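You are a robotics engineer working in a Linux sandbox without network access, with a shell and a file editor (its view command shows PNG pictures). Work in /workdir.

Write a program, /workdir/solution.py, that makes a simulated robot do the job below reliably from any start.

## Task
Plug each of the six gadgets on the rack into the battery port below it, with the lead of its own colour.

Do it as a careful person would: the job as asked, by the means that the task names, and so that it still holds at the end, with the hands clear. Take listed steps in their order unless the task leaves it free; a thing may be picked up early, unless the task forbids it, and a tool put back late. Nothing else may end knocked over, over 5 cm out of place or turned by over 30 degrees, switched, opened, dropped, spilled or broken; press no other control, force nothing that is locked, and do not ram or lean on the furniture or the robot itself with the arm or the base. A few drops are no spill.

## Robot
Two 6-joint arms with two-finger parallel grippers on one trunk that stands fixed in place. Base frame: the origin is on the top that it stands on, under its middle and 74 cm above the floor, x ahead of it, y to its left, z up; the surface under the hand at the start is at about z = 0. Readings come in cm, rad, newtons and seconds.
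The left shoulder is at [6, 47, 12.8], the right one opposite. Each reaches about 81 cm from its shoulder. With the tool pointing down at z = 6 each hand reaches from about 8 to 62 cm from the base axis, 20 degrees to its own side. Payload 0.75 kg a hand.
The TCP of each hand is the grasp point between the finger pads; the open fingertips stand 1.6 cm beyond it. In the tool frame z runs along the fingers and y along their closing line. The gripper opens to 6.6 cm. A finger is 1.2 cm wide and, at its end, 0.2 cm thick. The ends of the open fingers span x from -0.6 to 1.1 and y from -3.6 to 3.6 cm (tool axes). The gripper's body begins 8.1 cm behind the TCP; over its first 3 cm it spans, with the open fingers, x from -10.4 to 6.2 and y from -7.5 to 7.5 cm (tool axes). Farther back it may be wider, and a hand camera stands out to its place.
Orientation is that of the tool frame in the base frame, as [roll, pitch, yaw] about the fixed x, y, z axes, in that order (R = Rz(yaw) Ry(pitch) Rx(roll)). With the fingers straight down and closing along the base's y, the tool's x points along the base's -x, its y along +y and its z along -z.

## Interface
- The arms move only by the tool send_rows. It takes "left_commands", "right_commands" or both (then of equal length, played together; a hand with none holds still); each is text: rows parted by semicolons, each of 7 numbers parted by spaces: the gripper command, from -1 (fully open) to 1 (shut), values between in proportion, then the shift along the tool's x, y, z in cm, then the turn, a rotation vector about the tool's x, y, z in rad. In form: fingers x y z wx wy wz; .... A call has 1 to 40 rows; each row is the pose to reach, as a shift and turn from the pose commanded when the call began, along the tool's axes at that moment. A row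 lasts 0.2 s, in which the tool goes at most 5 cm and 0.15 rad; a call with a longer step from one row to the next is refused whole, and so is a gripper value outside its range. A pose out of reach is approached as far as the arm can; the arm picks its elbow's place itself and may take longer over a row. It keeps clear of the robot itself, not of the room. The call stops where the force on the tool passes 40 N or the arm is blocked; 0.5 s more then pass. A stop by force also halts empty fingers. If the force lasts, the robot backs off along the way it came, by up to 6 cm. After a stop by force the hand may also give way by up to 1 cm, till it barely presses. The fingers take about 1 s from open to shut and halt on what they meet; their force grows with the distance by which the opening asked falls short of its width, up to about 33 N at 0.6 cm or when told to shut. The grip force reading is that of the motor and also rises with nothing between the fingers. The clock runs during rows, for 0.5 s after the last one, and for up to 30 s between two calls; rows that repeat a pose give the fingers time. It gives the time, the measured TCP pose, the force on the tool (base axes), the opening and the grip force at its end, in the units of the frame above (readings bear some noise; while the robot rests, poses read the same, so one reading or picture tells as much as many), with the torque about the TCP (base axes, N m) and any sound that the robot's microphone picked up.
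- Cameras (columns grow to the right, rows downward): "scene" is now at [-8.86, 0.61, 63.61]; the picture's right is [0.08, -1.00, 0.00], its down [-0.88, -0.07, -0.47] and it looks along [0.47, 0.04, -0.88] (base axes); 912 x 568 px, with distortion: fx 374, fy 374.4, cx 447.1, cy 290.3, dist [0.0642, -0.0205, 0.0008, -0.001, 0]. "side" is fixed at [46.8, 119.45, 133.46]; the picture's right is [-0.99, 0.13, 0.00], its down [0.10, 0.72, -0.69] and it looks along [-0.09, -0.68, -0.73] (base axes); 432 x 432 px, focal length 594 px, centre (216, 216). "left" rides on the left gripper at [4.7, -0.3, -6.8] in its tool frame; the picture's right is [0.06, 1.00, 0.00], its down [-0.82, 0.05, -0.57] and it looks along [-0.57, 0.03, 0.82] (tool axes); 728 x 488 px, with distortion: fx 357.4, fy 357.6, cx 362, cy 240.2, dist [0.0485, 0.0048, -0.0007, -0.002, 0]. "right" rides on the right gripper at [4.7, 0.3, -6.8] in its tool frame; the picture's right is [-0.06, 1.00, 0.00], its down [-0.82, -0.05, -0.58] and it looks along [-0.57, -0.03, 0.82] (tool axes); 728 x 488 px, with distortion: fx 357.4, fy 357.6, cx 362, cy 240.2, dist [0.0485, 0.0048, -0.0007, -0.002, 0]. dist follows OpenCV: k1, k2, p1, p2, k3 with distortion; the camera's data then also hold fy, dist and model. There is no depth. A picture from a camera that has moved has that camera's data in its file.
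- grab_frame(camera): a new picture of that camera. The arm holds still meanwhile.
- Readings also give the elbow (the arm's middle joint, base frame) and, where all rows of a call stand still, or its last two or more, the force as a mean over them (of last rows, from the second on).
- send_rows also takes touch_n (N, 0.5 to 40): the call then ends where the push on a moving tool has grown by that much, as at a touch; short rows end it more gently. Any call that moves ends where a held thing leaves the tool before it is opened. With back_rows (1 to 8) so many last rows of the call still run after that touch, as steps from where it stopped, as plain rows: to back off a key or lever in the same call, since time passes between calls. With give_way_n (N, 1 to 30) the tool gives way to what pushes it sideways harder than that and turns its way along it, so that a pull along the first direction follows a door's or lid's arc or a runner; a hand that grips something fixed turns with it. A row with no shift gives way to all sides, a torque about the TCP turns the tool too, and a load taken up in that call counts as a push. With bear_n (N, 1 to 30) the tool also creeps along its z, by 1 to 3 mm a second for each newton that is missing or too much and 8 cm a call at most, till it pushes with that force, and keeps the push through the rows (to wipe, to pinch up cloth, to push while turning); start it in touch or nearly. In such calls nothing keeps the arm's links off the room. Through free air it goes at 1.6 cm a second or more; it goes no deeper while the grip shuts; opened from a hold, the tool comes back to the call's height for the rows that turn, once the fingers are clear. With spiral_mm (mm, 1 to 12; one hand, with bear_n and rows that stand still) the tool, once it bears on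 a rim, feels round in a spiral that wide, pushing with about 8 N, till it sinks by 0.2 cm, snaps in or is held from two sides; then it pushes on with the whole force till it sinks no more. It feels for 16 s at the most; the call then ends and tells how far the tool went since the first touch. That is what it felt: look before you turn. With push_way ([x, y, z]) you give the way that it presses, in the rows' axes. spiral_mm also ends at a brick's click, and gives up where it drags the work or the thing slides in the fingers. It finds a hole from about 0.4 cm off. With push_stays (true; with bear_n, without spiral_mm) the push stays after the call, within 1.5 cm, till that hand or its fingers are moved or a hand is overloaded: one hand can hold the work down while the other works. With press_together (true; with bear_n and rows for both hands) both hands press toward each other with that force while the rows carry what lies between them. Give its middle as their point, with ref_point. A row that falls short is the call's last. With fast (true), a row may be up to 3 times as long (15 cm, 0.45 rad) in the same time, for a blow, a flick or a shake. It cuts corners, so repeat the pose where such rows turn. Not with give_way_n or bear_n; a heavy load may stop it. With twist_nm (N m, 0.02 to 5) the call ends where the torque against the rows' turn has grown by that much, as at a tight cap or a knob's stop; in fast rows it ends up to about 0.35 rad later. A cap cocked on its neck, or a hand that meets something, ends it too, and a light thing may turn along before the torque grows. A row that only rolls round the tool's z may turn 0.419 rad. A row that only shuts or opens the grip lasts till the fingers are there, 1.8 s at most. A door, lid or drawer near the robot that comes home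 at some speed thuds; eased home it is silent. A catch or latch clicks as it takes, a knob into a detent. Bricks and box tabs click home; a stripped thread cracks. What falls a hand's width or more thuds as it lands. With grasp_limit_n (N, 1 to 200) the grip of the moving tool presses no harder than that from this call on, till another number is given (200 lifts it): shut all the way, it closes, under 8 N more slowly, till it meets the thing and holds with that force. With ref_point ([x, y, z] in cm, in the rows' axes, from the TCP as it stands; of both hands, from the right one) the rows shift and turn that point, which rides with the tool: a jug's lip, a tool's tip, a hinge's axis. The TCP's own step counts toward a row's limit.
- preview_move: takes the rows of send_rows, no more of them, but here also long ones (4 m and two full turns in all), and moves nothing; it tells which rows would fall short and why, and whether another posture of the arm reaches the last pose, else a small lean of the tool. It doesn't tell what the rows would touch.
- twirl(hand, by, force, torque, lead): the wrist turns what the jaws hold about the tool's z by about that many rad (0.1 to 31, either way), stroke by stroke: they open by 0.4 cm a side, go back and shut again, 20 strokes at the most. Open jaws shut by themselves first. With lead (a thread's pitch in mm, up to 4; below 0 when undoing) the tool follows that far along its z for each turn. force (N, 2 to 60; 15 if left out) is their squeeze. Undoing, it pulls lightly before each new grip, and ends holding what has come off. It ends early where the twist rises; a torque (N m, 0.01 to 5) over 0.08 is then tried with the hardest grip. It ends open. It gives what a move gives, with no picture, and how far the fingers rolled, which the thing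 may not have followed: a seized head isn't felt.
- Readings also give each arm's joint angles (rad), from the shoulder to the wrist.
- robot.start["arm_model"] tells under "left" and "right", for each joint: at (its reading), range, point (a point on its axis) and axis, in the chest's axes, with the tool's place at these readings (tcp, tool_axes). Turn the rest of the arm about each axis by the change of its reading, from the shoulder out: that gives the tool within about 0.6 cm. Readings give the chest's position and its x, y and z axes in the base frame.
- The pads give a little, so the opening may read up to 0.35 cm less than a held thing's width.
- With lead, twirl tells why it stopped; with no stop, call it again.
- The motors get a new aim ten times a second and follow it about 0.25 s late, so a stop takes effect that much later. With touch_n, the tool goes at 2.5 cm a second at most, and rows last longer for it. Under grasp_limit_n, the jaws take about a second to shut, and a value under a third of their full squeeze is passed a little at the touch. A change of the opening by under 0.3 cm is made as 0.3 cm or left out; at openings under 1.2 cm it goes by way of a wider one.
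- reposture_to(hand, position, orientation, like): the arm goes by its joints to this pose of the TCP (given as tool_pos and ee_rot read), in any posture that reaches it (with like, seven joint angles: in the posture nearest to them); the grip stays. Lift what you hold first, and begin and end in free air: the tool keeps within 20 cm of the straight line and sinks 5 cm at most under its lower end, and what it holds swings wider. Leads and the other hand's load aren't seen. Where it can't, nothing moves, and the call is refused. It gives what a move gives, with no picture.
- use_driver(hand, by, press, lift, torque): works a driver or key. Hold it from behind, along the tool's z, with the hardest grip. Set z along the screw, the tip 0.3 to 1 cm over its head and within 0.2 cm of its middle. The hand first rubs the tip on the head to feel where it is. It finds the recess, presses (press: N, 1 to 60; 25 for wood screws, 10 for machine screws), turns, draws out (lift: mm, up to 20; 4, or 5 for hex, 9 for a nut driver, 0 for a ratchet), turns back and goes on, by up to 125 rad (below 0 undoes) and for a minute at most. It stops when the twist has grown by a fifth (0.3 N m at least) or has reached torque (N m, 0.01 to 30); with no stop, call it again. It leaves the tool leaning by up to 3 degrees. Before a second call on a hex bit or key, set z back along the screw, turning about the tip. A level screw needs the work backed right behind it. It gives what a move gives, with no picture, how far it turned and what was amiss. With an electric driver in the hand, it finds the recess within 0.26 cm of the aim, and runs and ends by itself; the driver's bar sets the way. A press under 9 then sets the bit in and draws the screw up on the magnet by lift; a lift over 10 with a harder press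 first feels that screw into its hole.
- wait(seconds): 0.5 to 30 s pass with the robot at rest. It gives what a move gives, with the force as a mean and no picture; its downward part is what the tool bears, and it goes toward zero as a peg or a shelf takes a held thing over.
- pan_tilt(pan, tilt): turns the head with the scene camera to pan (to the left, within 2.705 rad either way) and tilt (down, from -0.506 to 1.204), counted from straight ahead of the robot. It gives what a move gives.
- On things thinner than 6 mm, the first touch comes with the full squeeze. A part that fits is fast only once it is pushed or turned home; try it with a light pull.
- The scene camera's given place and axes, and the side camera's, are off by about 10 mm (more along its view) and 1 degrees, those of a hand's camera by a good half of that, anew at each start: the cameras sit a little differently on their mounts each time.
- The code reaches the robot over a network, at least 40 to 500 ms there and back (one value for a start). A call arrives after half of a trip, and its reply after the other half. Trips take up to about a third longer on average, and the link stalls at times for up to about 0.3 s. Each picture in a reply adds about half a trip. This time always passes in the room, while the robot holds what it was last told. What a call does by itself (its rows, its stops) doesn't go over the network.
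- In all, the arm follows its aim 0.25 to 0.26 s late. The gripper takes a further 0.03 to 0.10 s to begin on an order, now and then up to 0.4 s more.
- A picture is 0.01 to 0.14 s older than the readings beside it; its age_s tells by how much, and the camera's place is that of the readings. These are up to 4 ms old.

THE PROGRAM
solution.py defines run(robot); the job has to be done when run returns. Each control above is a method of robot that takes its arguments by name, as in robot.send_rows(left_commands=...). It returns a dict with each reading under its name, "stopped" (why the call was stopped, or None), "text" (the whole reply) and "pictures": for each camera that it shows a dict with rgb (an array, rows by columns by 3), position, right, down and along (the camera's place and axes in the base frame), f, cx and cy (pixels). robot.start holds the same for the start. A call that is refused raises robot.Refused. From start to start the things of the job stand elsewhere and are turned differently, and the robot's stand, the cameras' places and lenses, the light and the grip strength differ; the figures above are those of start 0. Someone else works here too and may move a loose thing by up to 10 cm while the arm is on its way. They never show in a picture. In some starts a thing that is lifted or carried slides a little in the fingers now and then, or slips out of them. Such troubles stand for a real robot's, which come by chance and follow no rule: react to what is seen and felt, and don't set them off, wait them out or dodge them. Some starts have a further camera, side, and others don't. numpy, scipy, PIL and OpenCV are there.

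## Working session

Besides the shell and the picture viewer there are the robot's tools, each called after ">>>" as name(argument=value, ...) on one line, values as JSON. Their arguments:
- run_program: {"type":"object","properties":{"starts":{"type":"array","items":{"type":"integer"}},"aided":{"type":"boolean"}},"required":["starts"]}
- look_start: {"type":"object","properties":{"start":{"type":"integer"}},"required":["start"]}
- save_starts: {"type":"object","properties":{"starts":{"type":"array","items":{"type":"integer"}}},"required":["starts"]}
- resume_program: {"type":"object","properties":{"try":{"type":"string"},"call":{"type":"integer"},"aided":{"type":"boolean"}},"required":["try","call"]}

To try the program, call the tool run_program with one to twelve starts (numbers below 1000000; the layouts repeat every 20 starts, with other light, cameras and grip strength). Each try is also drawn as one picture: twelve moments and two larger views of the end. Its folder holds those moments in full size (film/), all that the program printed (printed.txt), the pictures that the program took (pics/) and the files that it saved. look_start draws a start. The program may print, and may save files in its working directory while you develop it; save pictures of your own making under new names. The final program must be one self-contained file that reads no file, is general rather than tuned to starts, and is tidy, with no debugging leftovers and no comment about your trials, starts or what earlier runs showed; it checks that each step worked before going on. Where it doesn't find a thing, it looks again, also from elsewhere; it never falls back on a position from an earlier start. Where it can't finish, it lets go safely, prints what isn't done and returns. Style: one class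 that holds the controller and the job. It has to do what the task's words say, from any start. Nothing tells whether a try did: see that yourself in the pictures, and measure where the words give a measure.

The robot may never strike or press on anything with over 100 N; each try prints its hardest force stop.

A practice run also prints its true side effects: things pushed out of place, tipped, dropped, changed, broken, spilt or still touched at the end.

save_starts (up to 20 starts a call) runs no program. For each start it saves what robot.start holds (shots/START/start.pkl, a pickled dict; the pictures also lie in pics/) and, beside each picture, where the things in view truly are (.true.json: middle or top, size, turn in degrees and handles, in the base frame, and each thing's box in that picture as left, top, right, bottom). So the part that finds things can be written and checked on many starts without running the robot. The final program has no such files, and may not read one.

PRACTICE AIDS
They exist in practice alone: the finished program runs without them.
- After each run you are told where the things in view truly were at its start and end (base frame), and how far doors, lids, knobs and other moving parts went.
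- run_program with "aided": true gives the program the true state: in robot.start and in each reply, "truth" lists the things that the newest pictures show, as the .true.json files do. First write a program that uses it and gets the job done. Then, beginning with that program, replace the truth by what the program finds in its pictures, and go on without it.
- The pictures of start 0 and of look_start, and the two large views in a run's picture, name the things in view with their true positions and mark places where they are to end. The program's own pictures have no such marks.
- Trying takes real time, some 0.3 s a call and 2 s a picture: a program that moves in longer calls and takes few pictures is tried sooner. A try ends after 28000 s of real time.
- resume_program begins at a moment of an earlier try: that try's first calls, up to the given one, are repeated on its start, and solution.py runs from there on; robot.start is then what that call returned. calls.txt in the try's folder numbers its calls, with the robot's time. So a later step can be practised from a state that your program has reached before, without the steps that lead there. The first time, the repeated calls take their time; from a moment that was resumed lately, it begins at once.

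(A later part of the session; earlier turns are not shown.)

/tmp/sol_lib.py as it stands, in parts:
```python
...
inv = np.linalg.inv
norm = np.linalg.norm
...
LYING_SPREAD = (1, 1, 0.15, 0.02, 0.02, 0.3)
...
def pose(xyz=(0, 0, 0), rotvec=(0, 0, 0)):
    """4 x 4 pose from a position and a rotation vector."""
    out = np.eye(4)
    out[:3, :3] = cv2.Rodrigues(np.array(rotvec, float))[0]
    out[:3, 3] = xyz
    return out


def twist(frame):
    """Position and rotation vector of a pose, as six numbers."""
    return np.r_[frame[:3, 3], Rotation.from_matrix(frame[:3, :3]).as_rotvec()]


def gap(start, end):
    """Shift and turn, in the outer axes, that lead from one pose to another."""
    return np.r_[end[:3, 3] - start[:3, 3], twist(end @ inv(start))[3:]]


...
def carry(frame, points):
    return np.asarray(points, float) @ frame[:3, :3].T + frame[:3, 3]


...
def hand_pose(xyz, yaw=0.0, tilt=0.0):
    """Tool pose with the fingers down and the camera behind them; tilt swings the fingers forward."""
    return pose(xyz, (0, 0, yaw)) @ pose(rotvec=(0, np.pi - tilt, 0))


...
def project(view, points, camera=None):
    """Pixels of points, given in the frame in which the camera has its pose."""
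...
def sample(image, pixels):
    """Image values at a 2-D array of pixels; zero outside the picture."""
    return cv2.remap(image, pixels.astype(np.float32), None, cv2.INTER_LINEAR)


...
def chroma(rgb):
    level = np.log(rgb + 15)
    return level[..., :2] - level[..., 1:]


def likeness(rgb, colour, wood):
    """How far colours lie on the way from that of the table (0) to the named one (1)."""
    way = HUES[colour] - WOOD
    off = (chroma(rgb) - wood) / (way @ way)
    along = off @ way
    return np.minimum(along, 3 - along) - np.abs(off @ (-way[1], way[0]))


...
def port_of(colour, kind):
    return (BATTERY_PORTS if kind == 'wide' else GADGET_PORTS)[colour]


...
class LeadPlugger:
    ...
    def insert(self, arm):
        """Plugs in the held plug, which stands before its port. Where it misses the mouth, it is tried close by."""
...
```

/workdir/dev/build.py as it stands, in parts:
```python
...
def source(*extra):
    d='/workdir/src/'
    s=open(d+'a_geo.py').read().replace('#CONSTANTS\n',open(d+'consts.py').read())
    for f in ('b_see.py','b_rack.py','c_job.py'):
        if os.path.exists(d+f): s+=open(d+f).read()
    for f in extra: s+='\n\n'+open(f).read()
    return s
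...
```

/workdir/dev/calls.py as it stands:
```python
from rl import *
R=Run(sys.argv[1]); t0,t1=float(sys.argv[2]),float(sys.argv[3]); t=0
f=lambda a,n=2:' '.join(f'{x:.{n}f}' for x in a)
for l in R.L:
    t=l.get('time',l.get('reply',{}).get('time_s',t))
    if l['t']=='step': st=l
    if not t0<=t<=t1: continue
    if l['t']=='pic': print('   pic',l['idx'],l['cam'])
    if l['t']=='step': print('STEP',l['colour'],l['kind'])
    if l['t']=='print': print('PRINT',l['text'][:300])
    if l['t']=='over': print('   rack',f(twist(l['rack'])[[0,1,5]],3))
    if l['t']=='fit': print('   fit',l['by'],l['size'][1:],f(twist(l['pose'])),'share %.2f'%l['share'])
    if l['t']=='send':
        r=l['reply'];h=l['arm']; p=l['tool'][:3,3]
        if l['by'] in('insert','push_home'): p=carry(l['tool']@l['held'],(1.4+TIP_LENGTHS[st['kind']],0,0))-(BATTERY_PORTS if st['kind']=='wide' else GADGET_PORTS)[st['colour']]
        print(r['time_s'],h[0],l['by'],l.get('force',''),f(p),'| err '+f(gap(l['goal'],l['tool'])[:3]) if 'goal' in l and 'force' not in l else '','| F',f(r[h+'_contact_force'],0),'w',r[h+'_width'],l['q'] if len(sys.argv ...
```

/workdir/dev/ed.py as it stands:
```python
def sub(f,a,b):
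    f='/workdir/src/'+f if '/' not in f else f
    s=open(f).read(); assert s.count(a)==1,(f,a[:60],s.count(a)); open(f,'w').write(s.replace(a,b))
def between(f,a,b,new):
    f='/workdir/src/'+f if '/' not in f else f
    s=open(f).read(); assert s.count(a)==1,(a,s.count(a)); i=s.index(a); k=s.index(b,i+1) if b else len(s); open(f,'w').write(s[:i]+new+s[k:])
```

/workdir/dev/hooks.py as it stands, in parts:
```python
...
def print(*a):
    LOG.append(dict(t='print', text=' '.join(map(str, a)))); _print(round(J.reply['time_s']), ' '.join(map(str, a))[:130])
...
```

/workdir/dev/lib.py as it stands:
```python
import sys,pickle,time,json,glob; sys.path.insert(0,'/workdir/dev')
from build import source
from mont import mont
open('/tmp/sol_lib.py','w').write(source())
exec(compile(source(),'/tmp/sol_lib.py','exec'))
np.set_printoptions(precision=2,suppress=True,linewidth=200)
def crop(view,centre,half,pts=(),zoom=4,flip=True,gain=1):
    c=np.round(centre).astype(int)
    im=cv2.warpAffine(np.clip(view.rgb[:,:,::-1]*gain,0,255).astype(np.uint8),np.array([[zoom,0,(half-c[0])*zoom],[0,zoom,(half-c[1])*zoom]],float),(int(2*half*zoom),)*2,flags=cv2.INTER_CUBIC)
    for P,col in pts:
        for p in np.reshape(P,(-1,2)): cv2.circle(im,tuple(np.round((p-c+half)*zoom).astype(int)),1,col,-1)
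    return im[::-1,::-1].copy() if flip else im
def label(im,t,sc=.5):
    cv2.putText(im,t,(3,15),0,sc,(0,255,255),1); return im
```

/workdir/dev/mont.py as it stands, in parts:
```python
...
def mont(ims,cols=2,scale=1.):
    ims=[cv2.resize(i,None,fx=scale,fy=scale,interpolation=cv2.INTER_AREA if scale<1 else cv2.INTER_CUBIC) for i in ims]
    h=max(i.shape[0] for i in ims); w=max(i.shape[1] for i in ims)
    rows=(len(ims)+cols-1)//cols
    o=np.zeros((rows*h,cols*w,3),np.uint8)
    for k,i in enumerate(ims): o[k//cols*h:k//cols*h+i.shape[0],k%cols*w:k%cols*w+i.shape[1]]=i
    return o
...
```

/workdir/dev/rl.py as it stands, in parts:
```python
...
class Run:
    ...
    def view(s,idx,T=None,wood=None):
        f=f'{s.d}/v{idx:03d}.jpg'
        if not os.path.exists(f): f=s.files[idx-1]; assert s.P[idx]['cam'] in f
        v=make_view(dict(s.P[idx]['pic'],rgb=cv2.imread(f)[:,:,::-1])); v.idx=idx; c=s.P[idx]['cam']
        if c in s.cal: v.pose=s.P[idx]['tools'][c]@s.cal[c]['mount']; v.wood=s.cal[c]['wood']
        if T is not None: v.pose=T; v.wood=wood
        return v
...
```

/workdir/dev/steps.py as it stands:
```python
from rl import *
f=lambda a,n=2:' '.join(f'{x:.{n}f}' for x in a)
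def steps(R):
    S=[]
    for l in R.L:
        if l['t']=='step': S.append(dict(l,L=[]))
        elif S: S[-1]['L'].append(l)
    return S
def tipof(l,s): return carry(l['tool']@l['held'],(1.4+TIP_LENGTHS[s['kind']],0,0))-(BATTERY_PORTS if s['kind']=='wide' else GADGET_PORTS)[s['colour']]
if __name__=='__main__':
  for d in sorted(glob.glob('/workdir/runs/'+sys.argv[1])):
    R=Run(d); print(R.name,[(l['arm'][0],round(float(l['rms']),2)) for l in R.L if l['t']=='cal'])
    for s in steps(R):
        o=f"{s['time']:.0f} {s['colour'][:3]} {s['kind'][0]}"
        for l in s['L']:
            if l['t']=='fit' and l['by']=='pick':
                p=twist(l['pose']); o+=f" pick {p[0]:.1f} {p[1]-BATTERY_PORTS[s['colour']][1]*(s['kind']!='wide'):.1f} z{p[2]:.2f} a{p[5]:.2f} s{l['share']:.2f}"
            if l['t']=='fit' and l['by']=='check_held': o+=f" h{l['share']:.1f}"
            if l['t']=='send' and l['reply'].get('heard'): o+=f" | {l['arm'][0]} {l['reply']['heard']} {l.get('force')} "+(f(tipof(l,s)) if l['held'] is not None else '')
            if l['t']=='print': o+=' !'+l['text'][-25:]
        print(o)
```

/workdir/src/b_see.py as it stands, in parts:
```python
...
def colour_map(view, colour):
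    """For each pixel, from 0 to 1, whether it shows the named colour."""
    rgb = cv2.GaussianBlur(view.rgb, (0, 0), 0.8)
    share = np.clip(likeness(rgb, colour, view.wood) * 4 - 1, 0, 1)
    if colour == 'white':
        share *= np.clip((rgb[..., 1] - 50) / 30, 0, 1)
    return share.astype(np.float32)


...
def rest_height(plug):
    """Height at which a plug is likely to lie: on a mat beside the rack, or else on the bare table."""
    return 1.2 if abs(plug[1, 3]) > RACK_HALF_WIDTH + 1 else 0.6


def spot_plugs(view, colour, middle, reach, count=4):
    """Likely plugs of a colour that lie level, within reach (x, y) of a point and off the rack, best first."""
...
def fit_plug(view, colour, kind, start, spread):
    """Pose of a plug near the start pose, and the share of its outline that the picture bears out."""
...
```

```bash
cd /workdir && python3 dev/calls.py '014_start2' 1128 1215 | cut -c1-130 | awk 'NR<=60'; python3 - <<'E'
import sys; sys.path.insert(0,'/workdir/dev')
from rl import *
for n in ('014_start2','014_start26','014_start37'):
  R=Run(n)
  seen=0
  for l in R.L:
    if l['t']=='send' and not l['known'] and any('as far' in k for k in l['reply']) and seen<2:
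        seen+=1; print(n,l['reply']['text'][:700],'\n')
E
```

```text
1129.5 l push_home 8 -0.19 0.08 -0.36  | F -13 7 -4 w 1.6   
1132.3 l push_home 12 -0.19 0.07 -0.36  | F -14 -0 0 w 1.6   
1134.8 l push_home 15 -0.20 0.06 -0.36  | F -22 1 -0 w 1.6   
1137.9 l push_home 0 -7.57 -2.48 -0.75  | F -1 1 -1 w 1.6   
1141.0 l insert  -10.08 -2.25 -0.77 | err -7.41 -2.07 -0.39 | F 1 -6 -2 w 1.6   
   pic 110 left
   fit check_held (1.7, 1.2) -12.35 9.91 2.32 0.00 0.06 -0.11 share 0.97
1145.5 l set_on  -10.90 10.05 3.88 | err -7.38 -2.23 -0.41 | F -1 9 -0 w 1.6   
1149.4 l set_on  -10.53 10.04 3.69 | err -7.50 -2.23 -0.59 | F -1 9 2 w 1.6   
1153.5 l set_on  -9.98 10.93 4.02 | err -7.31 -2.22 -0.51 | F 2 -12 -2 w 1.6   
1157.3 l set_on  -9.55 11.33 4.16 | err -7.18 -2.39 -0.49 | F 1 -5 -2 w 1.6   
1160.8 l set_on  -10.28 11.77 4.20 | err -7.26 -2.37 -0.54 | F 1 -9 -2 w 1.6   
1164.6 l set_on  -9.80 12.03 4.28 | err -7.12 -2.38 -0.53 | F 1 -6 -3 w 1.6   
1168.5 l set_on  -9.57 12.14 4.36 | err -7.19 -2.45 -0.49 | F -1 8 0 w 1.6   
1172.1 l set_on  -10.11 12.33 4.43 | err -7.09 -2.41 -0.43 | F 2 -10 -3 w 1.6   
1175.9 l set_on  -9.75 12.36 4.40 | err -7.07 -2.46 -0.44 | F -2 8 -0 w 1.6   
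1179.8 l set_on  -9.54 12.41 4.24 | err -7.17 -2.48 -0.60 | F -2 6 1 w 1.6   
1183.2 l set_on  -10.10 12.74 4.32 | err -7.08 -2.19 -0.57 | F 1 -4 -3 w 1.6   
1186.9 l set_on  -9.86 12.34 4.24 | err -7.19 -2.53 -0.68 | F -2 8 -0 w 1.6   
1190.9 l set_on  -9.38 12.47 4.58 | err -7.01 -2.47 -0.40 | F -1 3 -2 w 1.6   
1195.0 l push_home 3 -5.85 -1.87 -0.30  | F -1 4 0 w 1.6   
1198.1 l push_home 8 -3.62 -2.00 -0.68  | F -1 7 -2 w 1.6   
1200.9 l push_home 12 -1.50 -1.39 -0.42  | F 1 -2 -0 w 1.6   
1203.6 l push_home 15 -0.16 -0.32 -0.95  | F 2 -7 -2 w 1.6   
1206.3 l push_home 0 -7.63 -2.77 -1.33  | F -1 2 -0 w 1.6   
1209.3 l insert  -10.11 -1.96 -0.70 | err -7.43 -2.08 -0.51 | F 2 -13 -1 w 1.6   
   pic 111 left
   fit check_held (1.7, 1.2) -12.38 10.20 2.40 0.01 0.04 -0.11 share 0.96
1213.8 l set_on  -11.05 9.50 3.79 | err -7.52 -2.18 -0.50 | F -2 8 -0 w 1.6   
014_start2 time_s: 1285.8
left_tool_pos: [3.14, -5.27, 18.69]
left_ee_rot: [3.14, 0.346, 2.845]
left_contact_force: [-2.7, -15.1, 4.1]
left_wrist_torque: [0.21, -0.09, 0.09]
left_width: 2.77
left_finger_force: 0.0
left_joint angles: [1.754, 0.574, 0.0, 0.906, -0.344, 1.62, 1.433]
left_elbow: [2.1, 26.01, 34.68]
left hand out of reach, approached as far as the arm can: row 3 (row 3: the arm would meet the robot's body; short by 0.7 cm and 0.0 rad)
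right_tool_pos: [29.22, -48.39, 23.75]
right_ee_rot: [-3.126, -0.046, 3.086]
right_contact_force: [0.8, 1.1, 0.4]
right_wrist_torque: [-0.09, 0.04, -0.01]
right_width: 2.77
right_finger_force: 0.1
right_joint angles: [-0.045, -0.387, 0.0, 1.929, -0.016, 1.646, 

014_start2 time_s: 1286.7
left_tool_pos: [3.14, -5.17, 18.67]
left_ee_rot: [3.138, 0.346, 2.843]
left_contact_force: [-2.0, -14.8, 3.2]
left_wrist_torque: [0.17, -0.12, 0.11]
left_width: 2.77
left_finger_force: 0.1
left_joint angles: [1.754, 0.571, 0.0, 0.913, -0.344, 1.618, 1.433]
left_elbow: [2.1, 26.21, 34.8]
left hand out of reach, approached as far as the arm can: row 1 (row 1: the arm would meet the robot's body; short by 2.8 cm and 0.035 rad)
right_tool_pos: [29.23, -48.39, 23.75]
right_ee_rot: [-3.126, -0.046, 3.086]
right_contact_force: [0.2, 0.6, -0.2]
right_wrist_torque: [-0.04, 0.06, 0.03]
right_width: 2.77
right_finger_force: 0.0
right_joint angles: [-0.045, -0.387, 0.0, 1.929, -0.016, 1.6 

014_start26 time_s: 525.0
left_tool_pos: [10.31, 42.91, 15.06]
left_ee_rot: [-3.128, -0.072, 3.142]
left_contact_force: [1.9, -1.3, 2.0]
left_wrist_torque: [-0.14, -0.08, -0.02]
left_width: 6.59
left_finger_force: 0.2
left_joint angles: [0.585, -1.049, 0.0, 2.552, 0.052, 1.691, 0.59]
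left_elbow: [-13.18, 59.7, 32.9]
left hand out of reach, approached as far as the arm can: row 14 (row 14: the arm would meet the robot's body; short by 0.6 cm and 0.0 rad)
right_tool_pos: [30.04, -46.62, 24.31]
right_ee_rot: [3.077, 0.026, -3.077]
right_contact_force: [-3.8, 0.0, -4.4]
right_wrist_torque: [-0.04, -0.15, 0.0]
right_width: 2.78
right_finger_force: 0.0
right_joint angles: [-0.038, -0.405, 0.0, 1.925, 0.066, 1 

014_start26 time_s: 537.3
left_tool_pos: [10.38, 42.93, 14.78]
left_ee_rot: [-3.126, -0.072, 3.14]
left_contact_force: [1.4, -1.5, 2.4]
left_wrist_torque: [-0.06, -0.13, 0.05]
left_width: 6.59
left_finger_force: 0.1
left_joint angles: [0.571, -1.047, 0.0, 2.56, 0.054, 1.682, 0.574]
left_elbow: [-13.39, 59.41, 32.9]
left hand out of reach, approached as far as the arm can: row 14 (row 14: the arm would meet the robot's body; short by 0.6 cm and 0.0 rad)
right_tool_pos: [30.04, -46.62, 24.31]
right_ee_rot: [3.077, 0.026, -3.077]
right_contact_force: [-3.8, 0.3, -5.1]
right_wrist_torque: [-0.05, -0.15, 0.02]
right_width: 2.78
right_finger_force: 0.2
right_joint angles: [-0.038, -0.405, 0.0, 1.925, 0.066, 1 

014_start37 time_s: 495.8
left_tool_pos: [8.12, 49.88, 17.88]
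left_ee_rot: [3.093, -0.056, -3.068]
left_contact_force: [2.2, 1.1, 3.2]
left_wrist_torque: [0.06, -0.22, -0.05]
left_width: 6.59
left_finger_force: 0.1
left_joint angles: [-0.539, -1.162, 0.0, 2.477, -0.072, 1.855, -0.489]
left_elbow: [-15.6, 34.11, 30.19]
left hand out of reach, approached as far as the arm can: row 9 (row 9: the arm would meet the robot's body; short by 3.1 cm and 0.035 rad)
right_tool_pos: [30.34, -48.16, 24.1]
right_ee_rot: [-3.13, 0.025, 3.133]
right_contact_force: [-3.7, 0.2, -3.9]
right_wrist_torque: [0.05, -0.2, 0.01]
right_width: 6.59
right_finger_force: 0.1
right_joint angles: [-0.038, -0.396, 0.0, 1.923, -0.01, 1. 
```

```bash
cd /workdir && python3 - <<'E'
import sys; sys.path.insert(0,'/workdir/dev')
from rl import *
R=Run('014_start2')
for l in R.L:
    if l['t']=='send' and 1080<l['reply']['time_s']<1142 and l['by']in('push_home','insert'):
        r=l['reply']; T=pose(r['left_tool_pos'],Rotation.from_euler('xyz',r['left_ee_rot']).as_rotvec())
        print(r['time_s'],l.get('force'),l['known'],'aim-read',gap(T,l['aims'][-1]),norm(gap(T,l['aims'][-1])[:3]).round(2),[k for k in r if not k.startswith(('left_','right_'))],l['q'])
E
grep -n -E "^ *[0-9]+ .*11(3[0-9])" runs/014_start2/calls.txt | cut -c1-200 | tail -8
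```

```text
1081.6 0 True aim-read [ 0.17 -0.35  1.48 -0.03 -0.01 -0.  ] 1.53 ['stopped', 'text', 'time_s', "left joints allow a turn about the tool's z of", 'chest position', 'chest axes', 'head pan, tilt'] [ 1.19  0.68  1.2  -0.41  1.16  1.32]
1083.4 None True aim-read [ 0.36 -0.04  1.88 -0.04 -0.01  0.01] 1.91 ['stopped', 'text', 'time_s', "left joints allow a turn about the tool's z of", 'chest position', 'chest axes', 'head pan, tilt'] [ 1.26  0.66  1.25 -0.42  1.16  1.39]
1100.6 3 True aim-read [ 1.8   0.34  1.59 -0.03 -0.02  0.03] 2.42 ['stopped', 'text', 'time_s', "left joints allow a turn about the tool's z of", 'chest position', 'chest axes', 'head pan, tilt'] [ 1.2   0.68  1.21 -0.42  1.17  1.35]
1103.4 8 True aim-read [ 3.78  1.47  1.8  -0.03 -0.04  0.06] 4.44 ['stopped', 'text', 'time_s', "left joints allow a turn about the tool's z of", 'chest position', 'chest axes', 'head pan, tilt'] [ 1.2   0.68  1.21 -0.42  1.17  1.35]
1106.0 12 True aim-read [ 5.62  2.57  1.97 -0.02 -0.05  0.09] 6.48 ['stopped', 'text', 'time_s', "left joints allow a turn about the tool's z of", 'chest position', 'chest axes', 'head pan, tilt'] [ 1.2   0.68  1.21 -0.42  1.17  1.35]
1108.5 15 True aim-read [ 6.97  3.41  2.1  -0.02 -0.06  0.12] 8.04 ['stopped', 'text', 'time_s', "left joints allow a turn about the tool's z of", 'chest position', 'chest axes', 'head pan, tilt'] [ 1.2   0.68  1.21 -0.42  1.17  1.34]
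1111.2 0 True aim-read [ 0.16 -0.39  1.47 -0.03 -0.02 -0.  ] 1.53 ['stopped', 'text', 'time_s', "left joints allow a turn about the tool's z of", 'chest position', 'chest axes', 'head pan, tilt'] [ 1.2   0.68  1.2  -0.42  1.17  1.34]
1113.0 None True aim-read [ 0.29 -0.07  1.92 -0.04 -0.01  0.01] 1.95 ['stopped', 'text', 'time_s', "left joints allow a turn about the tool's z of", 'chest position', 'chest axes', 'head pan, tilt'] [ 1.26  0.66  1.25 -0.43  1.17  1.41]
1126.8 3 True aim-read [ 1.96  0.34  1.62 -0.03 -0.02  0.02] 2.57 ['stopped', 'text', 'time_s', "left joints allow a turn about the tool's z of", 'chest position', 'chest axes', 'head pan, tilt'] [ 1.23  0.68  1.23 -0.49  1.15  1.42]
1129.5 8 True aim-read [ 4.15  1.53  1.82 -0.03 -0.04  0.06] 4.79 ['stopped', 'text', 'time_s', "left joints allow a turn about the tool's z of", 'chest position', 'chest axes', 'head pan, tilt'] [ 1.23  0.68  1.23 -0.49  1.15  1.42]
1132.3 12 True aim-read [ 5.86  2.56  1.99 -0.02 -0.05  0.09] 6.7 ['stopped', 'text', 'time_s', "left joints allow a turn about the tool's z of", 'chest position', 'chest axes', 'head pan, tilt'] [ 1.23  0.68  1.23 -0.49  1.15  1.42]
1134.8 15 True aim-read [ 7.14  3.38  2.12 -0.02 -0.06  0.11] 8.17 ['stopped', 'text', 'time_s', "left joints allow a turn about the tool's z of", 'chest position', 'chest axes', 'head pan, tilt'] [ 1.23  0.68  1.23 -0.49  1.15  1.42]
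1137.9 0 True aim-read [ 7.32  2.39  1.79 -0.03 -0.05  0.11] 7.9 ['stopped', 'text', 'time_s', "left joints allow a turn about the tool's z of", 'chest position', 'chest axes', 'head pan, tilt'] [ 1.36  0.68  1.23 -0.44  1.16  1.42]
1141.0 None True aim-read [ 7.59  2.29  2.44 -0.04 -0.06  0.12] 8.29 ['stopped', 'text', 'time_s', "left joints allow a turn about the tool's z of", 'chest position', 'chest axes', 'head pan, tilt'] [ 1.4   0.66  1.27 -0.45  1.16  1.48]
630:630 1132.3 s send_rows
631:631 1134.8 s send_rows
632:632 1137.9 s send_rows
```

```bash
cd /workdir && cat > dev/seat.py <<'E'
from steps import *
rows=[]
for pat in sys.argv[1:]:
  for d in sorted(glob.glob('/workdir/runs/'+pat)):
    R=Run(d)
    for s in steps(R):
        L=s['L']; nom=port_of(s['colour'],s['kind'])
        ports=[l['port']-nom for l in L if l['t']=='port']
        i=[k for k,l in enumerate(L) if l['t']=='send' and 'snap' in l['reply'].get('heard','')]
        if not i or not ports: continue
        rel=[l for l in L[i[0]:] if l['t']=='send' and l['by']=='push_home' and l.get('force')==0][0]
        first=[l for l in L if l['t']=='send' and l.get('force')==3][0]
        t=tipof(rel,s); pitch=twist(rel['tool']@rel['held'])[4]
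        rows.append((s['kind'],rel['arm'],s['colour'],R.name,ports[0][1:],tipof(first,s)-ports[0],t-ports[0],len(ports),twist(inv(hand_pose((0,0,0)))@inv(rel['held']))[4],rel['held'][[0,2],3]))
for r in sorted(rows,key=lambda r:r[:4]): print(r[0][0],r[1][0],r[2][:3],r[3],'sight',f(r[4]),'| first',f(r[5]),'| seat',f(r[6]),'| n',r[7],'tilt %.2f'%r[8],f(r[9]))
E
python3 dev/seat.py '014*'
```

```text
n l blu 014_21 sight 0.07 0.01 | first 0.29 0.02 0.00 | seat 0.83 0.04 0.10 | n 1 tilt -0.21 0.15 1.43
n l red 014_21 sight 0.07 -0.08 | first 0.24 0.07 -0.12 | seat 0.77 0.11 0.03 | n 1 tilt -0.26 0.07 1.45
n l red 014_26 sight 0.00 -0.10 | first 0.17 0.04 -0.04 | seat 0.70 0.08 -0.04 | n 1 tilt -0.21 0.32 1.61
n l red 014_31 sight 0.04 -0.10 | first 0.22 0.05 0.07 | seat 0.70 0.07 0.25 | n 1 tilt -0.22 0.22 1.46
n l red 014_37 sight 0.08 -0.09 | first 0.12 0.04 0.04 | seat 0.69 0.07 0.12 | n 1 tilt -0.26 0.09 1.42
n l red 014_39 sight 0.03 -0.10 | first 0.29 -0.03 -0.13 | seat 0.84 -0.00 0.17 | n 1 tilt -0.21 0.23 1.51
n r blu 014_31 sight 0.05 -0.10 | first 0.17 -0.15 -0.08 | seat 0.76 0.13 0.21 | n 1 tilt -0.61 0.12 0.97
n r blu 014_37 sight -0.00 -0.10 | first 0.09 0.09 0.08 | seat 0.62 0.05 0.12 | n 1 tilt -0.25 0.17 1.64
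n r blu 014_39 sight -0.02 -0.02 | first 0.17 0.07 0.18 | seat 0.82 -0.01 -0.03 | n 3 tilt -0.24 0.20 1.41
n r gre 014_2 sight -0.04 -0.07 | first 0.13 -0.06 -0.09 | seat 0.70 -0.07 0.02 | n 1 tilt -0.25 0.26 1.30
n r gre 014_21 sight -0.03 -0.04 | first 0.12 0.01 0.10 | seat 0.67 -0.12 -0.01 | n 3 tilt -0.24 0.22 1.53
n r gre 014_26 sight -0.05 -0.07 | first 0.17 -0.09 0.09 | seat 0.73 0.05 0.14 | n 1 tilt -0.22 0.34 1.30
n r gre 014_31 sight 0.04 -0.10 | first 0.08 0.02 -0.06 | seat 0.61 -0.02 0.06 | n 1 tilt -0.25 0.34 1.24
n r gre 014_37 sight -0.07 -0.02 | first 0.12 -0.02 0.04 | seat 0.62 -0.07 0.01 | n 3 tilt -0.26 0.37 1.14
n r gre 014_39 sight -0.03 -0.07 | first 0.20 0.03 0.11 | seat 0.68 -0.10 -0.11 | n 3 tilt -0.25 0.33 1.23
n r whi 014_2 sight -0.03 -0.03 | first 0.10 0.04 0.13 | seat 0.65 -0.05 0.21 | n 1 tilt -0.20 0.23 1.34
n r whi 014_21 sight -0.07 -0.01 | first 0.26 -0.12 0.05 | seat 0.75 -0.05 0.21 | n 1 tilt -0.20 0.18 1.26
n r whi 014_31 sight -0.02 -0.10 | first 0.11 0.08 0.05 | seat 0.69 0.12 -0.01 | n 1 tilt -0.21 0.39 1.42
n r whi 014_39 sight -0.05 -0.05 | first 0.23 -0.12 -0.01 | seat 0.78 0.02 0.32 | n 1 tilt -0.24 0.12 1.41
r l ora 014_21 sight 0.05 -0.05 | first 0.41 0.12 -0.02 | seat 1.21 0.16 0.11 | n 1 tilt -0.19 -0.04 1.68
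r l ora 014_26 sight -0.08 -0.10 | first 0.33 0.05 0.11 | seat 1.24 0.14 0.05 | n 1 tilt -0.19 0.15 1.38
r l ora 014_31 sight 0.05 -0.10 | first 0.24 0.00 0.03 | seat 1.04 0.05 0.23 | n 1 tilt -0.19 0.19 1.68
r l ora 014_37 sight 0.14 -0.10 | first 0.42 0.01 0.01 | seat 1.26 0.06 0.29 | n 1 tilt -0.21 0.10 1.49
r l ora 014_39 sight 0.01 -0.01 | first 0.38 0.03 0.03 | seat 1.29 0.17 0.35 | n 1 tilt -0.19 0.18 1.44
r r yel 014_2 sight -0.06 -0.05 | first 0.27 -0.03 -0.04 | seat 1.04 -0.01 0.23 | n 1 tilt -0.24 0.08 1.69
r r yel 014_21 sight -0.08 -0.10 | first 0.33 -0.00 0.02 | seat 1.08 -0.07 0.04 | n 1 tilt -0.22 0.15 1.53
r r yel 014_26 sight -0.00 -0.07 | first 0.29 -0.05 0.07 | seat 1.09 -0.04 -0.07 | n 1 tilt -0.22 0.24 1.49
r r yel 014_31 sight -0.06 -0.07 | first 0.39 -0.01 -0.02 | seat 1.09 -0.01 0.05 | n 1 tilt -0.24 0.17 1.47
r r yel 014_37 sight 0.01 -0.08 | first 0.24 -0.14 0.16 | seat 1.13 -0.05 0.20 | n 1 tilt -0.24 0.21 1.56
r r yel 014_39 sight -0.01 -0.08 | first 0.24 -0.11 0.08 | seat 1.07 -0.06 0.16 | n 1 tilt -0.24 0.20 1.50
w l blu 014_21 sight -0.03 -0.01 | first 0.22 -0.01 -0.08 | seat 0.88 0.06 -0.04 | n 1 tilt -0.22 0.25 1.52
w l blu 014_26 sight 0.02 -0.08 | first 0.00 0.08 0.10 | seat 0.80 0.02 0.11 | n 2 tilt -0.23 0.44 1.37
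w l blu 014_31 sight 0.06 -0.10 | first 0.12 -0.03 0.03 | seat 0.81 0.02 0.01 | n 1 tilt -0.23 0.53 1.59
w l blu 014_39 sight -0.04 -0.02 | first 0.13 -0.00 -0.05 | seat 0.81 -0.02 0.01 | n 1 tilt -0.25 0.19 1.37
w l ora 014_21 sight -0.02 -0.05 | first 0.19 -0.03 -0.06 | seat 0.97 0.08 0.05 | n 1 tilt -0.21 0.24 1.51
w l ora 014_26 sight -0.02 -0.10 | first 0.11 0.00 -0.00 | seat 0.76 0.08 0.06 | n 1 tilt -0.22 0.14 1.49
w l ora 014_31 sight -0.04 -0.10 | first 0.19 0.09 -0.00 | seat 0.90 0.05 0.10 | n 1 tilt -0.20 0.10 1.51
w l ora 014_37 sight 0.07 -0.09 | first 0.11 0.01 0.06 | seat 0.85 0.05 0.08 | n 1 tilt -0.21 0.03 1.67
w l ora 014_39 sight -0.05 -0.02 | first 0.25 0.03 -0.08 | seat 0.96 0.05 -0.05 | n 1 tilt -0.19 0.19 1.54
w l red 014_21 sight -0.01 0.04 | first 0.25 -0.00 -0.07 | seat 0.92 0.06 0.01 | n 1 tilt -0.32 0.13 1.41
w l red 014_26 sight 0.02 -0.04 | first 0.16 0.06 -0.04 | seat 0.75 0.01 0.01 | n 1 tilt -0.35 0.30 1.17
w l red 014_31 sight -0.03 -0.10 | first 0.14 -0.09 0.01 | seat 0.91 0.01 0.20 | n 1 tilt -0.34 0.28 1.23
w l red 014_37 sight 0.03 -0.06 | first 0.00 0.04 -0.06 | seat 0.63 0.01 0.18 | n 2 tilt -0.39 0.22 1.31
w l red 014_39 sight -0.07 0.01 | first 0.09 -0.07 -0.07 | seat 0.84 0.00 -0.05 | n 1 tilt -0.36 0.37 1.24
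w l whi 014_26 sight 0.02 -0.07 | first 0.09 -0.04 -0.00 | seat 0.67 -0.01 0.02 | n 1 tilt -0.32 0.34 1.14
w r blu 014_37 sight 0.01 -0.07 | first 0.00 -0.00 -0.05 | seat 0.70 -0.01 0.07 | n 1 tilt -0.35 0.32 1.03
w r gre 014_2 sight 0.00 -0.01 | first 0.16 -0.03 -0.02 | seat 0.94 -0.02 0.01 | n 3 tilt -0.31 0.38 1.41
w r gre 014_21 sight -0.04 -0.00 | first 0.15 -0.01 0.03 | seat 0.88 0.01 0.08 | n 1 tilt -0.28 0.28 1.35
w r gre 014_26 sight -0.00 -0.04 | first 0.04 0.06 -0.05 | seat 0.83 -0.03 0.15 | n 1 tilt -0.28 0.31 1.19
w r gre 014_31 sight 0.11 -0.10 | first 0.06 -0.01 -0.04 | seat 0.88 0.01 0.09 | n 5 tilt -0.30 0.39 1.36
w r gre 014_37 sight -0.05 -0.01 | first 0.10 -0.05 0.03 | seat 0.76 0.02 0.09 | n 1 tilt -0.28 0.49 1.22
w r gre 014_39 sight -0.01 -0.00 | first 0.06 -0.09 -0.02 | seat 0.82 -0.03 0.03 | n 1 tilt -0.33 0.23 1.08
w r whi 014_2 sight -0.01 -0.00 | first 0.17 -0.05 0.08 | seat 0.90 -0.04 0.08 | n 1 tilt -0.19 0.16 1.49
w r whi 014_21 sight -0.02 0.05 | first 0.19 -0.07 0.04 | seat 0.80 -0.03 0.04 | n 1 tilt -0.19 0.17 1.54
w r whi 014_31 sight 0.03 -0.10 | first 0.06 0.07 0.00 | seat 0.81 0.01 0.03 | n 1 tilt -0.22 0.06 1.42
w r whi 014_39 sight -0.05 -0.00 | first 0.11 -0.03 -0.06 | seat 0.91 0.00 0.05 | n 1 tilt -0.20 0.29 1.57
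w r yel 014_2 sight -0.02 -0.03 | first 0.16 0.05 -0.04 | seat 0.87 -0.01 0.15 | n 1 tilt -0.21 0.33 1.69
w r yel 014_21 sight 0.01 -0.06 | first 0.13 -0.02 -0.04 | seat 0.71 -0.03 0.12 | n 1 tilt -0.24 0.31 1.73
w r yel 014_26 sight 0.03 -0.04 | first 0.13 -0.00 -0.01 | seat 0.86 -0.02 0.06 | n 1 tilt -0.20 0.23 1.41
w r yel 014_31 sight 0.03 -0.05 | first 0.10 0.05 -0.01 | seat 0.89 -0.03 0.06 | n 1 tilt -0.23 0.37 1.86
w r yel 014_37 sight -0.01 -0.05 | first 0.11 -0.03 0.02 | seat 0.89 0.02 0.31 | n 1 tilt -0.18 0.33 1.92
w r yel 014_39 sight 0.03 -0.04 | first 0.14 0.02 -0.00 | seat 0.92 -0.10 0.04 | n 3 tilt -0.31 0.39 1.82
```

```bash
cd /workdir && cat > dev/hov.py <<'E'
from steps import *
def hovers(pats=('009*','01[0-9]*','0[2-9]*')):
    out=[]
    for pat in pats:
      for d in sorted(glob.glob('/workdir/runs/'+pat)):
        if not os.path.exists(d+'/log.pkl'): continue
        R=Run(d)
        if len(R.cal)<2: continue
        for s in steps(R):
            L=s['L']
            for i,l in enumerate(L):
                if l['t']=='pic' and l['cam']!='scene' and L[i-1]['t']=='send' and L[i-1]['by']=='hover':
                    nxt=[m for m in L[i:] if m['t']=='fit' and m['by']=='pick']
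                    out.append((R,l['idx'],s['colour'],s['kind'],carry(L[i-1]['tool'],(-1.5,0,0)),nxt[0]['pose'] if nxt else None))
    return out
if __name__=='__main__':
    ims=[]
    for R,idx,c,k,g,T in hovers():
        if c!='white': continue
        v=R.view(idx)
        if T is None:
            if R.name!='014_26': continue
            T=pose((-13.3,-7.5,.6),(0,0,-.42))
        def col(pts): return sample(cv2.blur(v.rgb,(5,5)),project(v,carry(T,np.array(pts,float)))[None])[0].mean(0)
        a,b=col([(x,0,.6) for x in(-.7,0,.7)]),col([(x,y,-.6) for x in(-1,0,1) for y in(-1.8,1.8)])
        print(R.name,idx,k,a.round(),b.round(),chroma(a),chroma(b),v.wood,likeness(a,c,v.wood).round(2),likeness(b,c,v.wood).round(2))
        ims.append(label(crop(v,project(v,T[:3,3]),80,zoom=1.25),R.name))
    cv2.imwrite('/tmp/a.png',mont(ims,7))
E
cat dev/mont.py; python3 dev/hov.py
```

```text
import sys,cv2,numpy as np
def mont(ims,cols=2,scale=1.):
    ims=[cv2.resize(i,None,fx=scale,fy=scale,interpolation=cv2.INTER_AREA if scale<1 else cv2.INTER_CUBIC) for i in ims]
    h=max(i.shape[0] for i in ims); w=max(i.shape[1] for i in ims)
    rows=(len(ims)+cols-1)//cols
    o=np.zeros((rows*h,cols*w,3),np.uint8)
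    for k,i in enumerate(ims): o[k//cols*h:k//cols*h+i.shape[0],k%cols*w:k%cols*w+i.shape[1]]=i
    return o
if __name__=='__main__':
    out,cols,scale=sys.argv[1],int(sys.argv[2]),float(sys.argv[3])
    ims=[]
    for f in sys.argv[4:]:
        i=cv2.imread(f); cv2.putText(i,f.split('/')[-1][:-4],(5,22),0,0.7,(0,255,255),2); ims.append(i)
    cv2.imwrite(out,mont(ims,cols,scale))
009_0 48 wide [225. 211. 183.] [115.  80.  49.] [0.06 0.13] [0.31 0.39] [0.22 0.43] 0.96 -0.33
009_0 52 narrow [85. 75. 57.] [57. 40. 19.] [0.11 0.22] [0.25 0.48] [0.22 0.43] 0.67 -0.19
009_18 49 wide [150. 147. 139.] [97. 73. 51.] [0.02 0.05] [0.24 0.28] [0.15 0.3 ] 0.8 -0.34
009_18 54 narrow [86. 80. 67.] [56. 43. 24.] [0.06 0.14] [0.21 0.39] [0.15 0.3 ] 0.52 -0.34
009_2 40 wide [188. 180. 165.] [122.  89.  60.] [0.04 0.08] [0.27 0.33] [0.19 0.36] 0.89 -0.31
009_2 45 narrow [94. 86. 71.] [66. 50. 28.] [0.08 0.16] [0.22 0.41] [0.19 0.36] 0.64 -0.17
013_21 49 wide [204. 216. 219.] [115.  94.  73.] [-0.05 -0.01] [0.18 0.21] [0.09 0.24] 0.82 -0.32
013_21 53 narrow [116. 120. 117.] [64. 54. 36.] [-0.03  0.02] [0.12 0.3 ] [0.09 0.24] 0.7 -0.22
013_26 60 wide [145. 139. 125.] [106.  79.  53.] [0.03 0.1 ] [0.25 0.32] [0.17 0.35] 0.8 -0.31
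013_26 64 narrow [77. 70. 56.] [46. 34. 17.] [0.08 0.18] [0.22 0.43] [0.18 0.37] 0.58 -0.25
013_26 74 narrow [80. 72. 57.] [52. 39. 20.] [0.08 0.19] [0.22 0.44] [0.18 0.37] 0.57 -0.24
013_31 54 wide [195. 197. 192.] [106.  81.  58.] [-0.01  0.02] [0.23 0.28] [0.14 0.3 ] 0.9 -0.32
013_31 59 wide [90. 87. 76.] [51. 46. 27.] [0.03 0.11] [0.07 0.38] [0.14 0.3 ] 0.61 -0.41
013_31 64 wide [92. 89. 78.] [49. 46. 26.] [0.02 0.11] [0.05 0.39] [0.14 0.3 ] 0.61 -0.48
013_31 68 narrow [104. 101.  88.] [59. 52. 30.] [0.03 0.12] [0.11 0.4 ] [0.14 0.3 ] 0.59 -0.43
013_35 41 wide [246. 240. 231.] [127.  92.  64.] [0.02 0.04] [0.28 0.3 ] [0.19 0.33] 0.97 -0.32
013_35 45 narrow [108.  98.  85.] [69. 51. 29.] [0.08 0.13] [0.24 0.4 ] [0.19 0.33] 0.64 -0.27
013_37 80 wide [205. 193. 172.] [114.  80.  51.] [0.05 0.11] [0.3  0.37] [0.21 0.4 ] 0.95 -0.33
013_37 84 narrow [102.  91.  71.] [52. 47. 22.] [0.1 0.2] [0.09 0.51] [0.21 0.4 ] 0.64 -0.55
013_39 72 wide [239. 234. 226.] [160. 115.  76.] [0.02 0.03] [0.3  0.36] [0.22 0.37] 1.12 -0.3
013_39 76 narrow [110.  98.  78.] [48. 47. 22.] [0.11 0.2 ] [0.01 0.52] [0.22 0.37] 0.57 -0.84
014_2 50 wide [191. 184. 168.] [121.  89.  60.] [0.04 0.08] [0.27 0.33] [0.19 0.36] 0.89 -0.31
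014_2 56 narrow [97. 88. 73.] [69. 53. 30.] [0.08 0.16] [0.22 0.4 ] [0.19 0.36] 0.64 -0.18
014_21 60 wide [198. 211. 215.] [110.  90.  70.] [-0.06 -0.02] [0.17 0.21] [0.09 0.24] 0.87 -0.29
014_21 66 narrow [90. 91. 85.] [60. 51. 34.] [-0.01  0.06] [0.12 0.29] [0.09 0.24] 0.62 -0.17
014_26 58 wide [204. 201. 187.] [111.  83.  56.] [0.02 0.07] [0.25 0.32] [0.17 0.35] 0.9 -0.32
014_26 62 wide [67. 62. 49.] [50. 38. 20.] [0.07 0.18] [0.2 0.4] [0.18 0.36] 0.61 -0.14
014_26 68 narrow [64. 56. 43.] [41. 30. 13.] [0.1  0.22] [0.24 0.46] [0.18 0.36] 0.48 -0.34
014_26 70 narrow [69. 63. 47.] [45. 33. 15.] [0.08 0.22] [0.24 0.47] [0.18 0.36] 0.48 -0.37
014_26 72 narrow [74. 67. 51.] [48. 35. 16.] [0.09 0.22] [0.23 0.47] [0.18 0.36] 0.48 -0.36
014_31 52 wide [214. 217. 214.] [106.  81.  58.] [-0.01  0.01] [0.22 0.28] [0.14 0.3 ] 0.91 -0.31
014_31 58 narrow [99. 95. 83.] [62. 49. 29.] [0.04 0.11] [0.18 0.38] [0.14 0.3 ] 0.61 -0.29
014_37 50 wide [215. 203. 180.] [120.  85.  54.] [0.05 0.11] [0.3  0.37] [0.21 0.4 ] 0.94 -0.32
014_39 52 wide [253. 248. 240.] [166. 119.  79.] [0.02 0.03] [0.3  0.36] [0.22 0.37] 1.12 -0.32
014_39 58 narrow [105.  92.  73.] [65. 47. 24.] [0.11 0.19] [0.25 0.45] [0.22 0.37] 0.58 -0.28
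```

View /tmp/a.png

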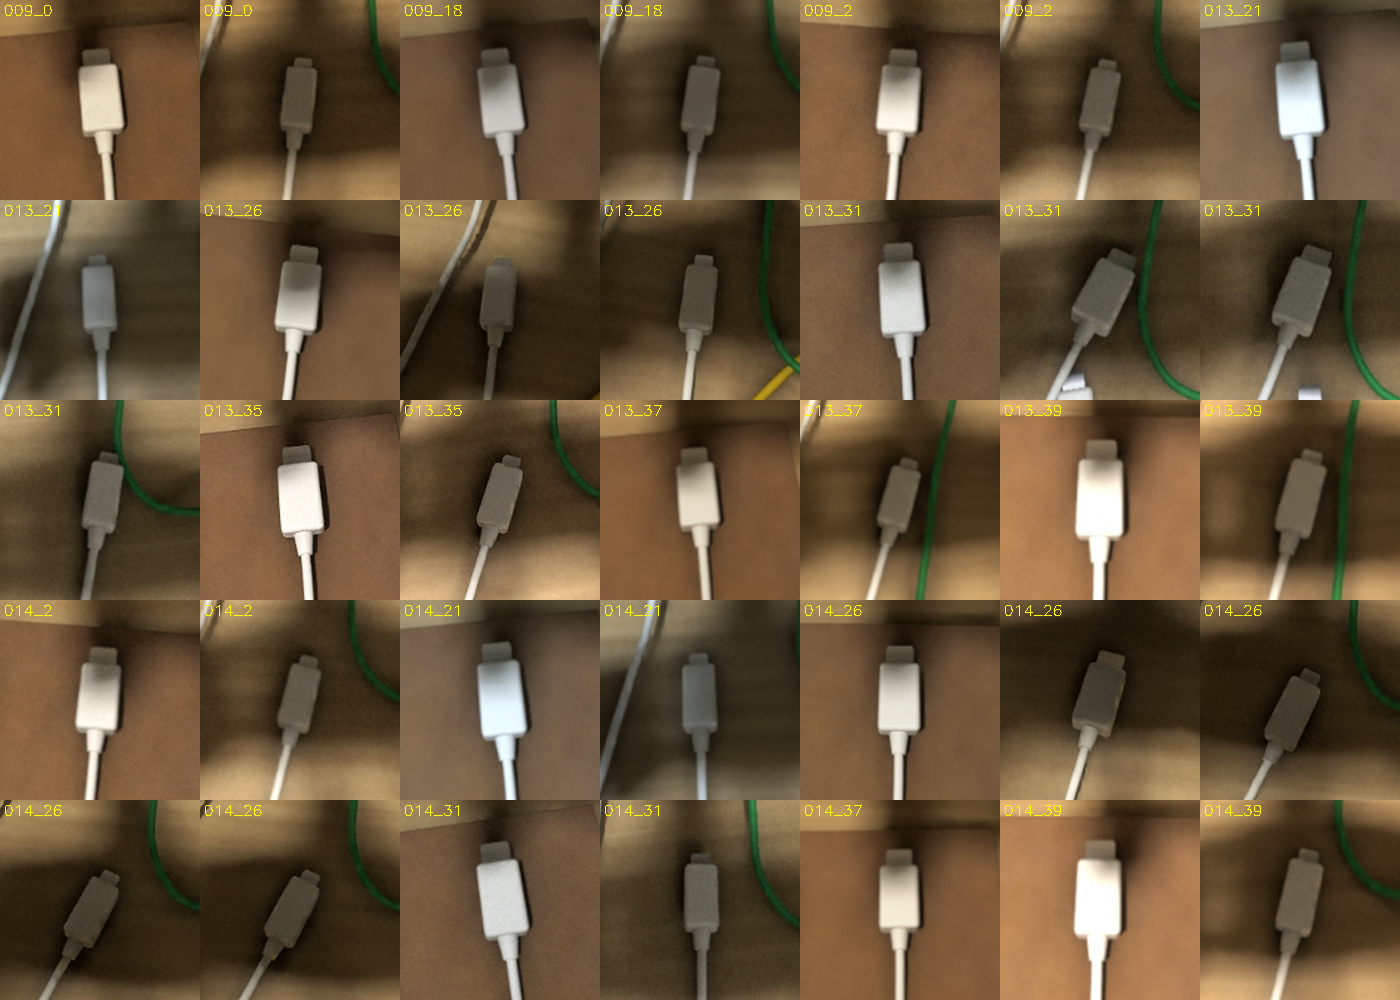

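```bash
cd /workdir && python3 - <<'E'
import sys; sys.path.insert(0,'dev')
from ed import *
sub('b_see.py',"np.clip((rgb[..., 1] - 50) / 30, 0, 1)","np.clip((rgb[..., 1] - 25) / 20, 0, 1)")
E
cat > /tmp/a.py <<'E'
import sys; sys.path.insert(0,'/workdir/dev')
from hov import *
import collections
st=collections.defaultdict(list)
for R,idx,c,k,g,T in hovers(('013*','014*')):
    if T is None:
        if R.name!='014_26' or c!='white': continue
        T=pose((-13.3,-7.5,.6),(0,0,-.42))
    if norm(T[:2,3]-g[:2])>8: continue
    v=R.view(idx)
    F=spot_plugs(v,c,(*g[:2],rest_height(T)),(12,12),6)
    r=[i for i,x in enumerate(F) if norm(x.pose[:2,3]-T[:2,3])<1.2]
    sh=[fit_plug(v,c,k,x.pose,LYING_SPREAD)[1] for x in F]
    if not r: print('MISS',R.name,idx,c,k); continue
    st[c].append((r[0],F[r[0]].score,sh[r[0]],max([s for i,s in enumerate(sh) if i!=r[0]]+[0])))
    if r[0]>1 or sh[r[0]]<.8: print(R.name,idx,c,k,st[c][-1])
for c,a in st.items(): a=np.array(a); print(c,len(a),a[:,0].max(),a[:,1].min().round(2),a[:,2].min().round(2),a[:,3].max().round(2))
E
time python3 /tmp/a.py
```

```text
013_31 80 blue wide (0, np.float32(1.2274061), np.float64(0.7285578096283581), np.float64(0.6887061752355539))
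013_37 20 red wide (0, np.float32(1.2521969), np.float64(0.7417341850985095), np.float64(0.3476055245770659))
013_37 28 yellow wide (0, np.float32(1.267324), np.float64(0.752017326491078), np.float64(0.330188094775497))
013_37 80 white wide (0, np.float32(1.2781097), np.float64(0.7572547694925689), np.float64(0.3321714822268115))
013_37 133 orange wide (0, np.float32(1.0905981), np.float64(0.7043690393601154), np.float64(0.41503753085140555))
013_39 20 red wide (0, np.float32(1.2193933), np.float64(0.7437587692235068), np.float64(0.2036815912792927))
013_39 28 yellow wide (0, np.float32(0.6610782), np.float64(0.7518515047121564), 0)
013_39 106 orange wide (3, np.float32(0.4768966), np.float64(0.8941006711947326), np.float64(0.40529416145869884))
014_2 99 red wide (0, np.float32(1.2564462), np.float64(0.7838009654590721), np.float64(0.33082498038299424))
014_21 20 red wide (0, np.float32(1.290682), np.float64(0.7707636016480183), np.float64(0.29666397607921924))
014_26 30 yellow wide (0, np.float32(1.2943714), np.float64(0.7871243377912447), np.float64(0.332619925453637))
014_37 20 yellow wide (0, np.float32(1.2600062), np.float64(0.7422813955315273), np.float64(0.3327153866196623))
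014_37 77 red wide (0, np.float32(1.2550784), np.float64(0.7680009779675382), np.float64(0.34785137670589816))
014_39 20 yellow wide (0, np.float32(0.69785166), np.float64(0.7385629603562008), np.float64(0.30138659925463807))
014_39 78 red wide (0, np.float32(1.2110223), np.float64(0.725043031211211), np.float64(0.2837264540651179))
014_39 94 orange wide (2, np.float32(0.48987037), np.float64(0.8635176295422472), np.float64(0.40610174095536306))
red 36 0.0 1.16 0.73 0.4
yellow 26 0.0 0.66 0.74 0.65
green 40 0.0 1.09 0.86 0.61
white 29 0.0 0.9 0.76 0.43
blue 34 0.0 1.12 0.73 0.69
orange 26 3.0 0.48 0.7 0.64
real	0m49.368s
user	0m47.241s
sys	0m2.077s
```

```bash
cd /workdir && cat > /tmp/b.py <<'E'
import sys; sys.path.insert(0,'/workdir/dev')
from steps import *
ims=[]
for d in sorted(glob.glob('/workdir/runs/014*')):
    R=Run(d); last=None
    for l in R.L:
        if l['t']=='over':
            if last is not None and np.abs(last-l['rack']).max()>.01:
                v=R.view(l['idx'],l['pose'],l['wood']); c=project(v,np.array([3,0,4.])).astype(int)
                ims.append(label(v.rgb[max(0,c[1]-110):c[1]+110,c[0]-200:c[0]+200,::-1].astype(np.uint8).copy(),f"{R.name} {R.P[l['idx']]['time']}"))
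            last=l['rack']
cv2.imwrite('/tmp/b.png',mont(ims,4))
E
python3 /tmp/b.py
```

```text
(no output)
```

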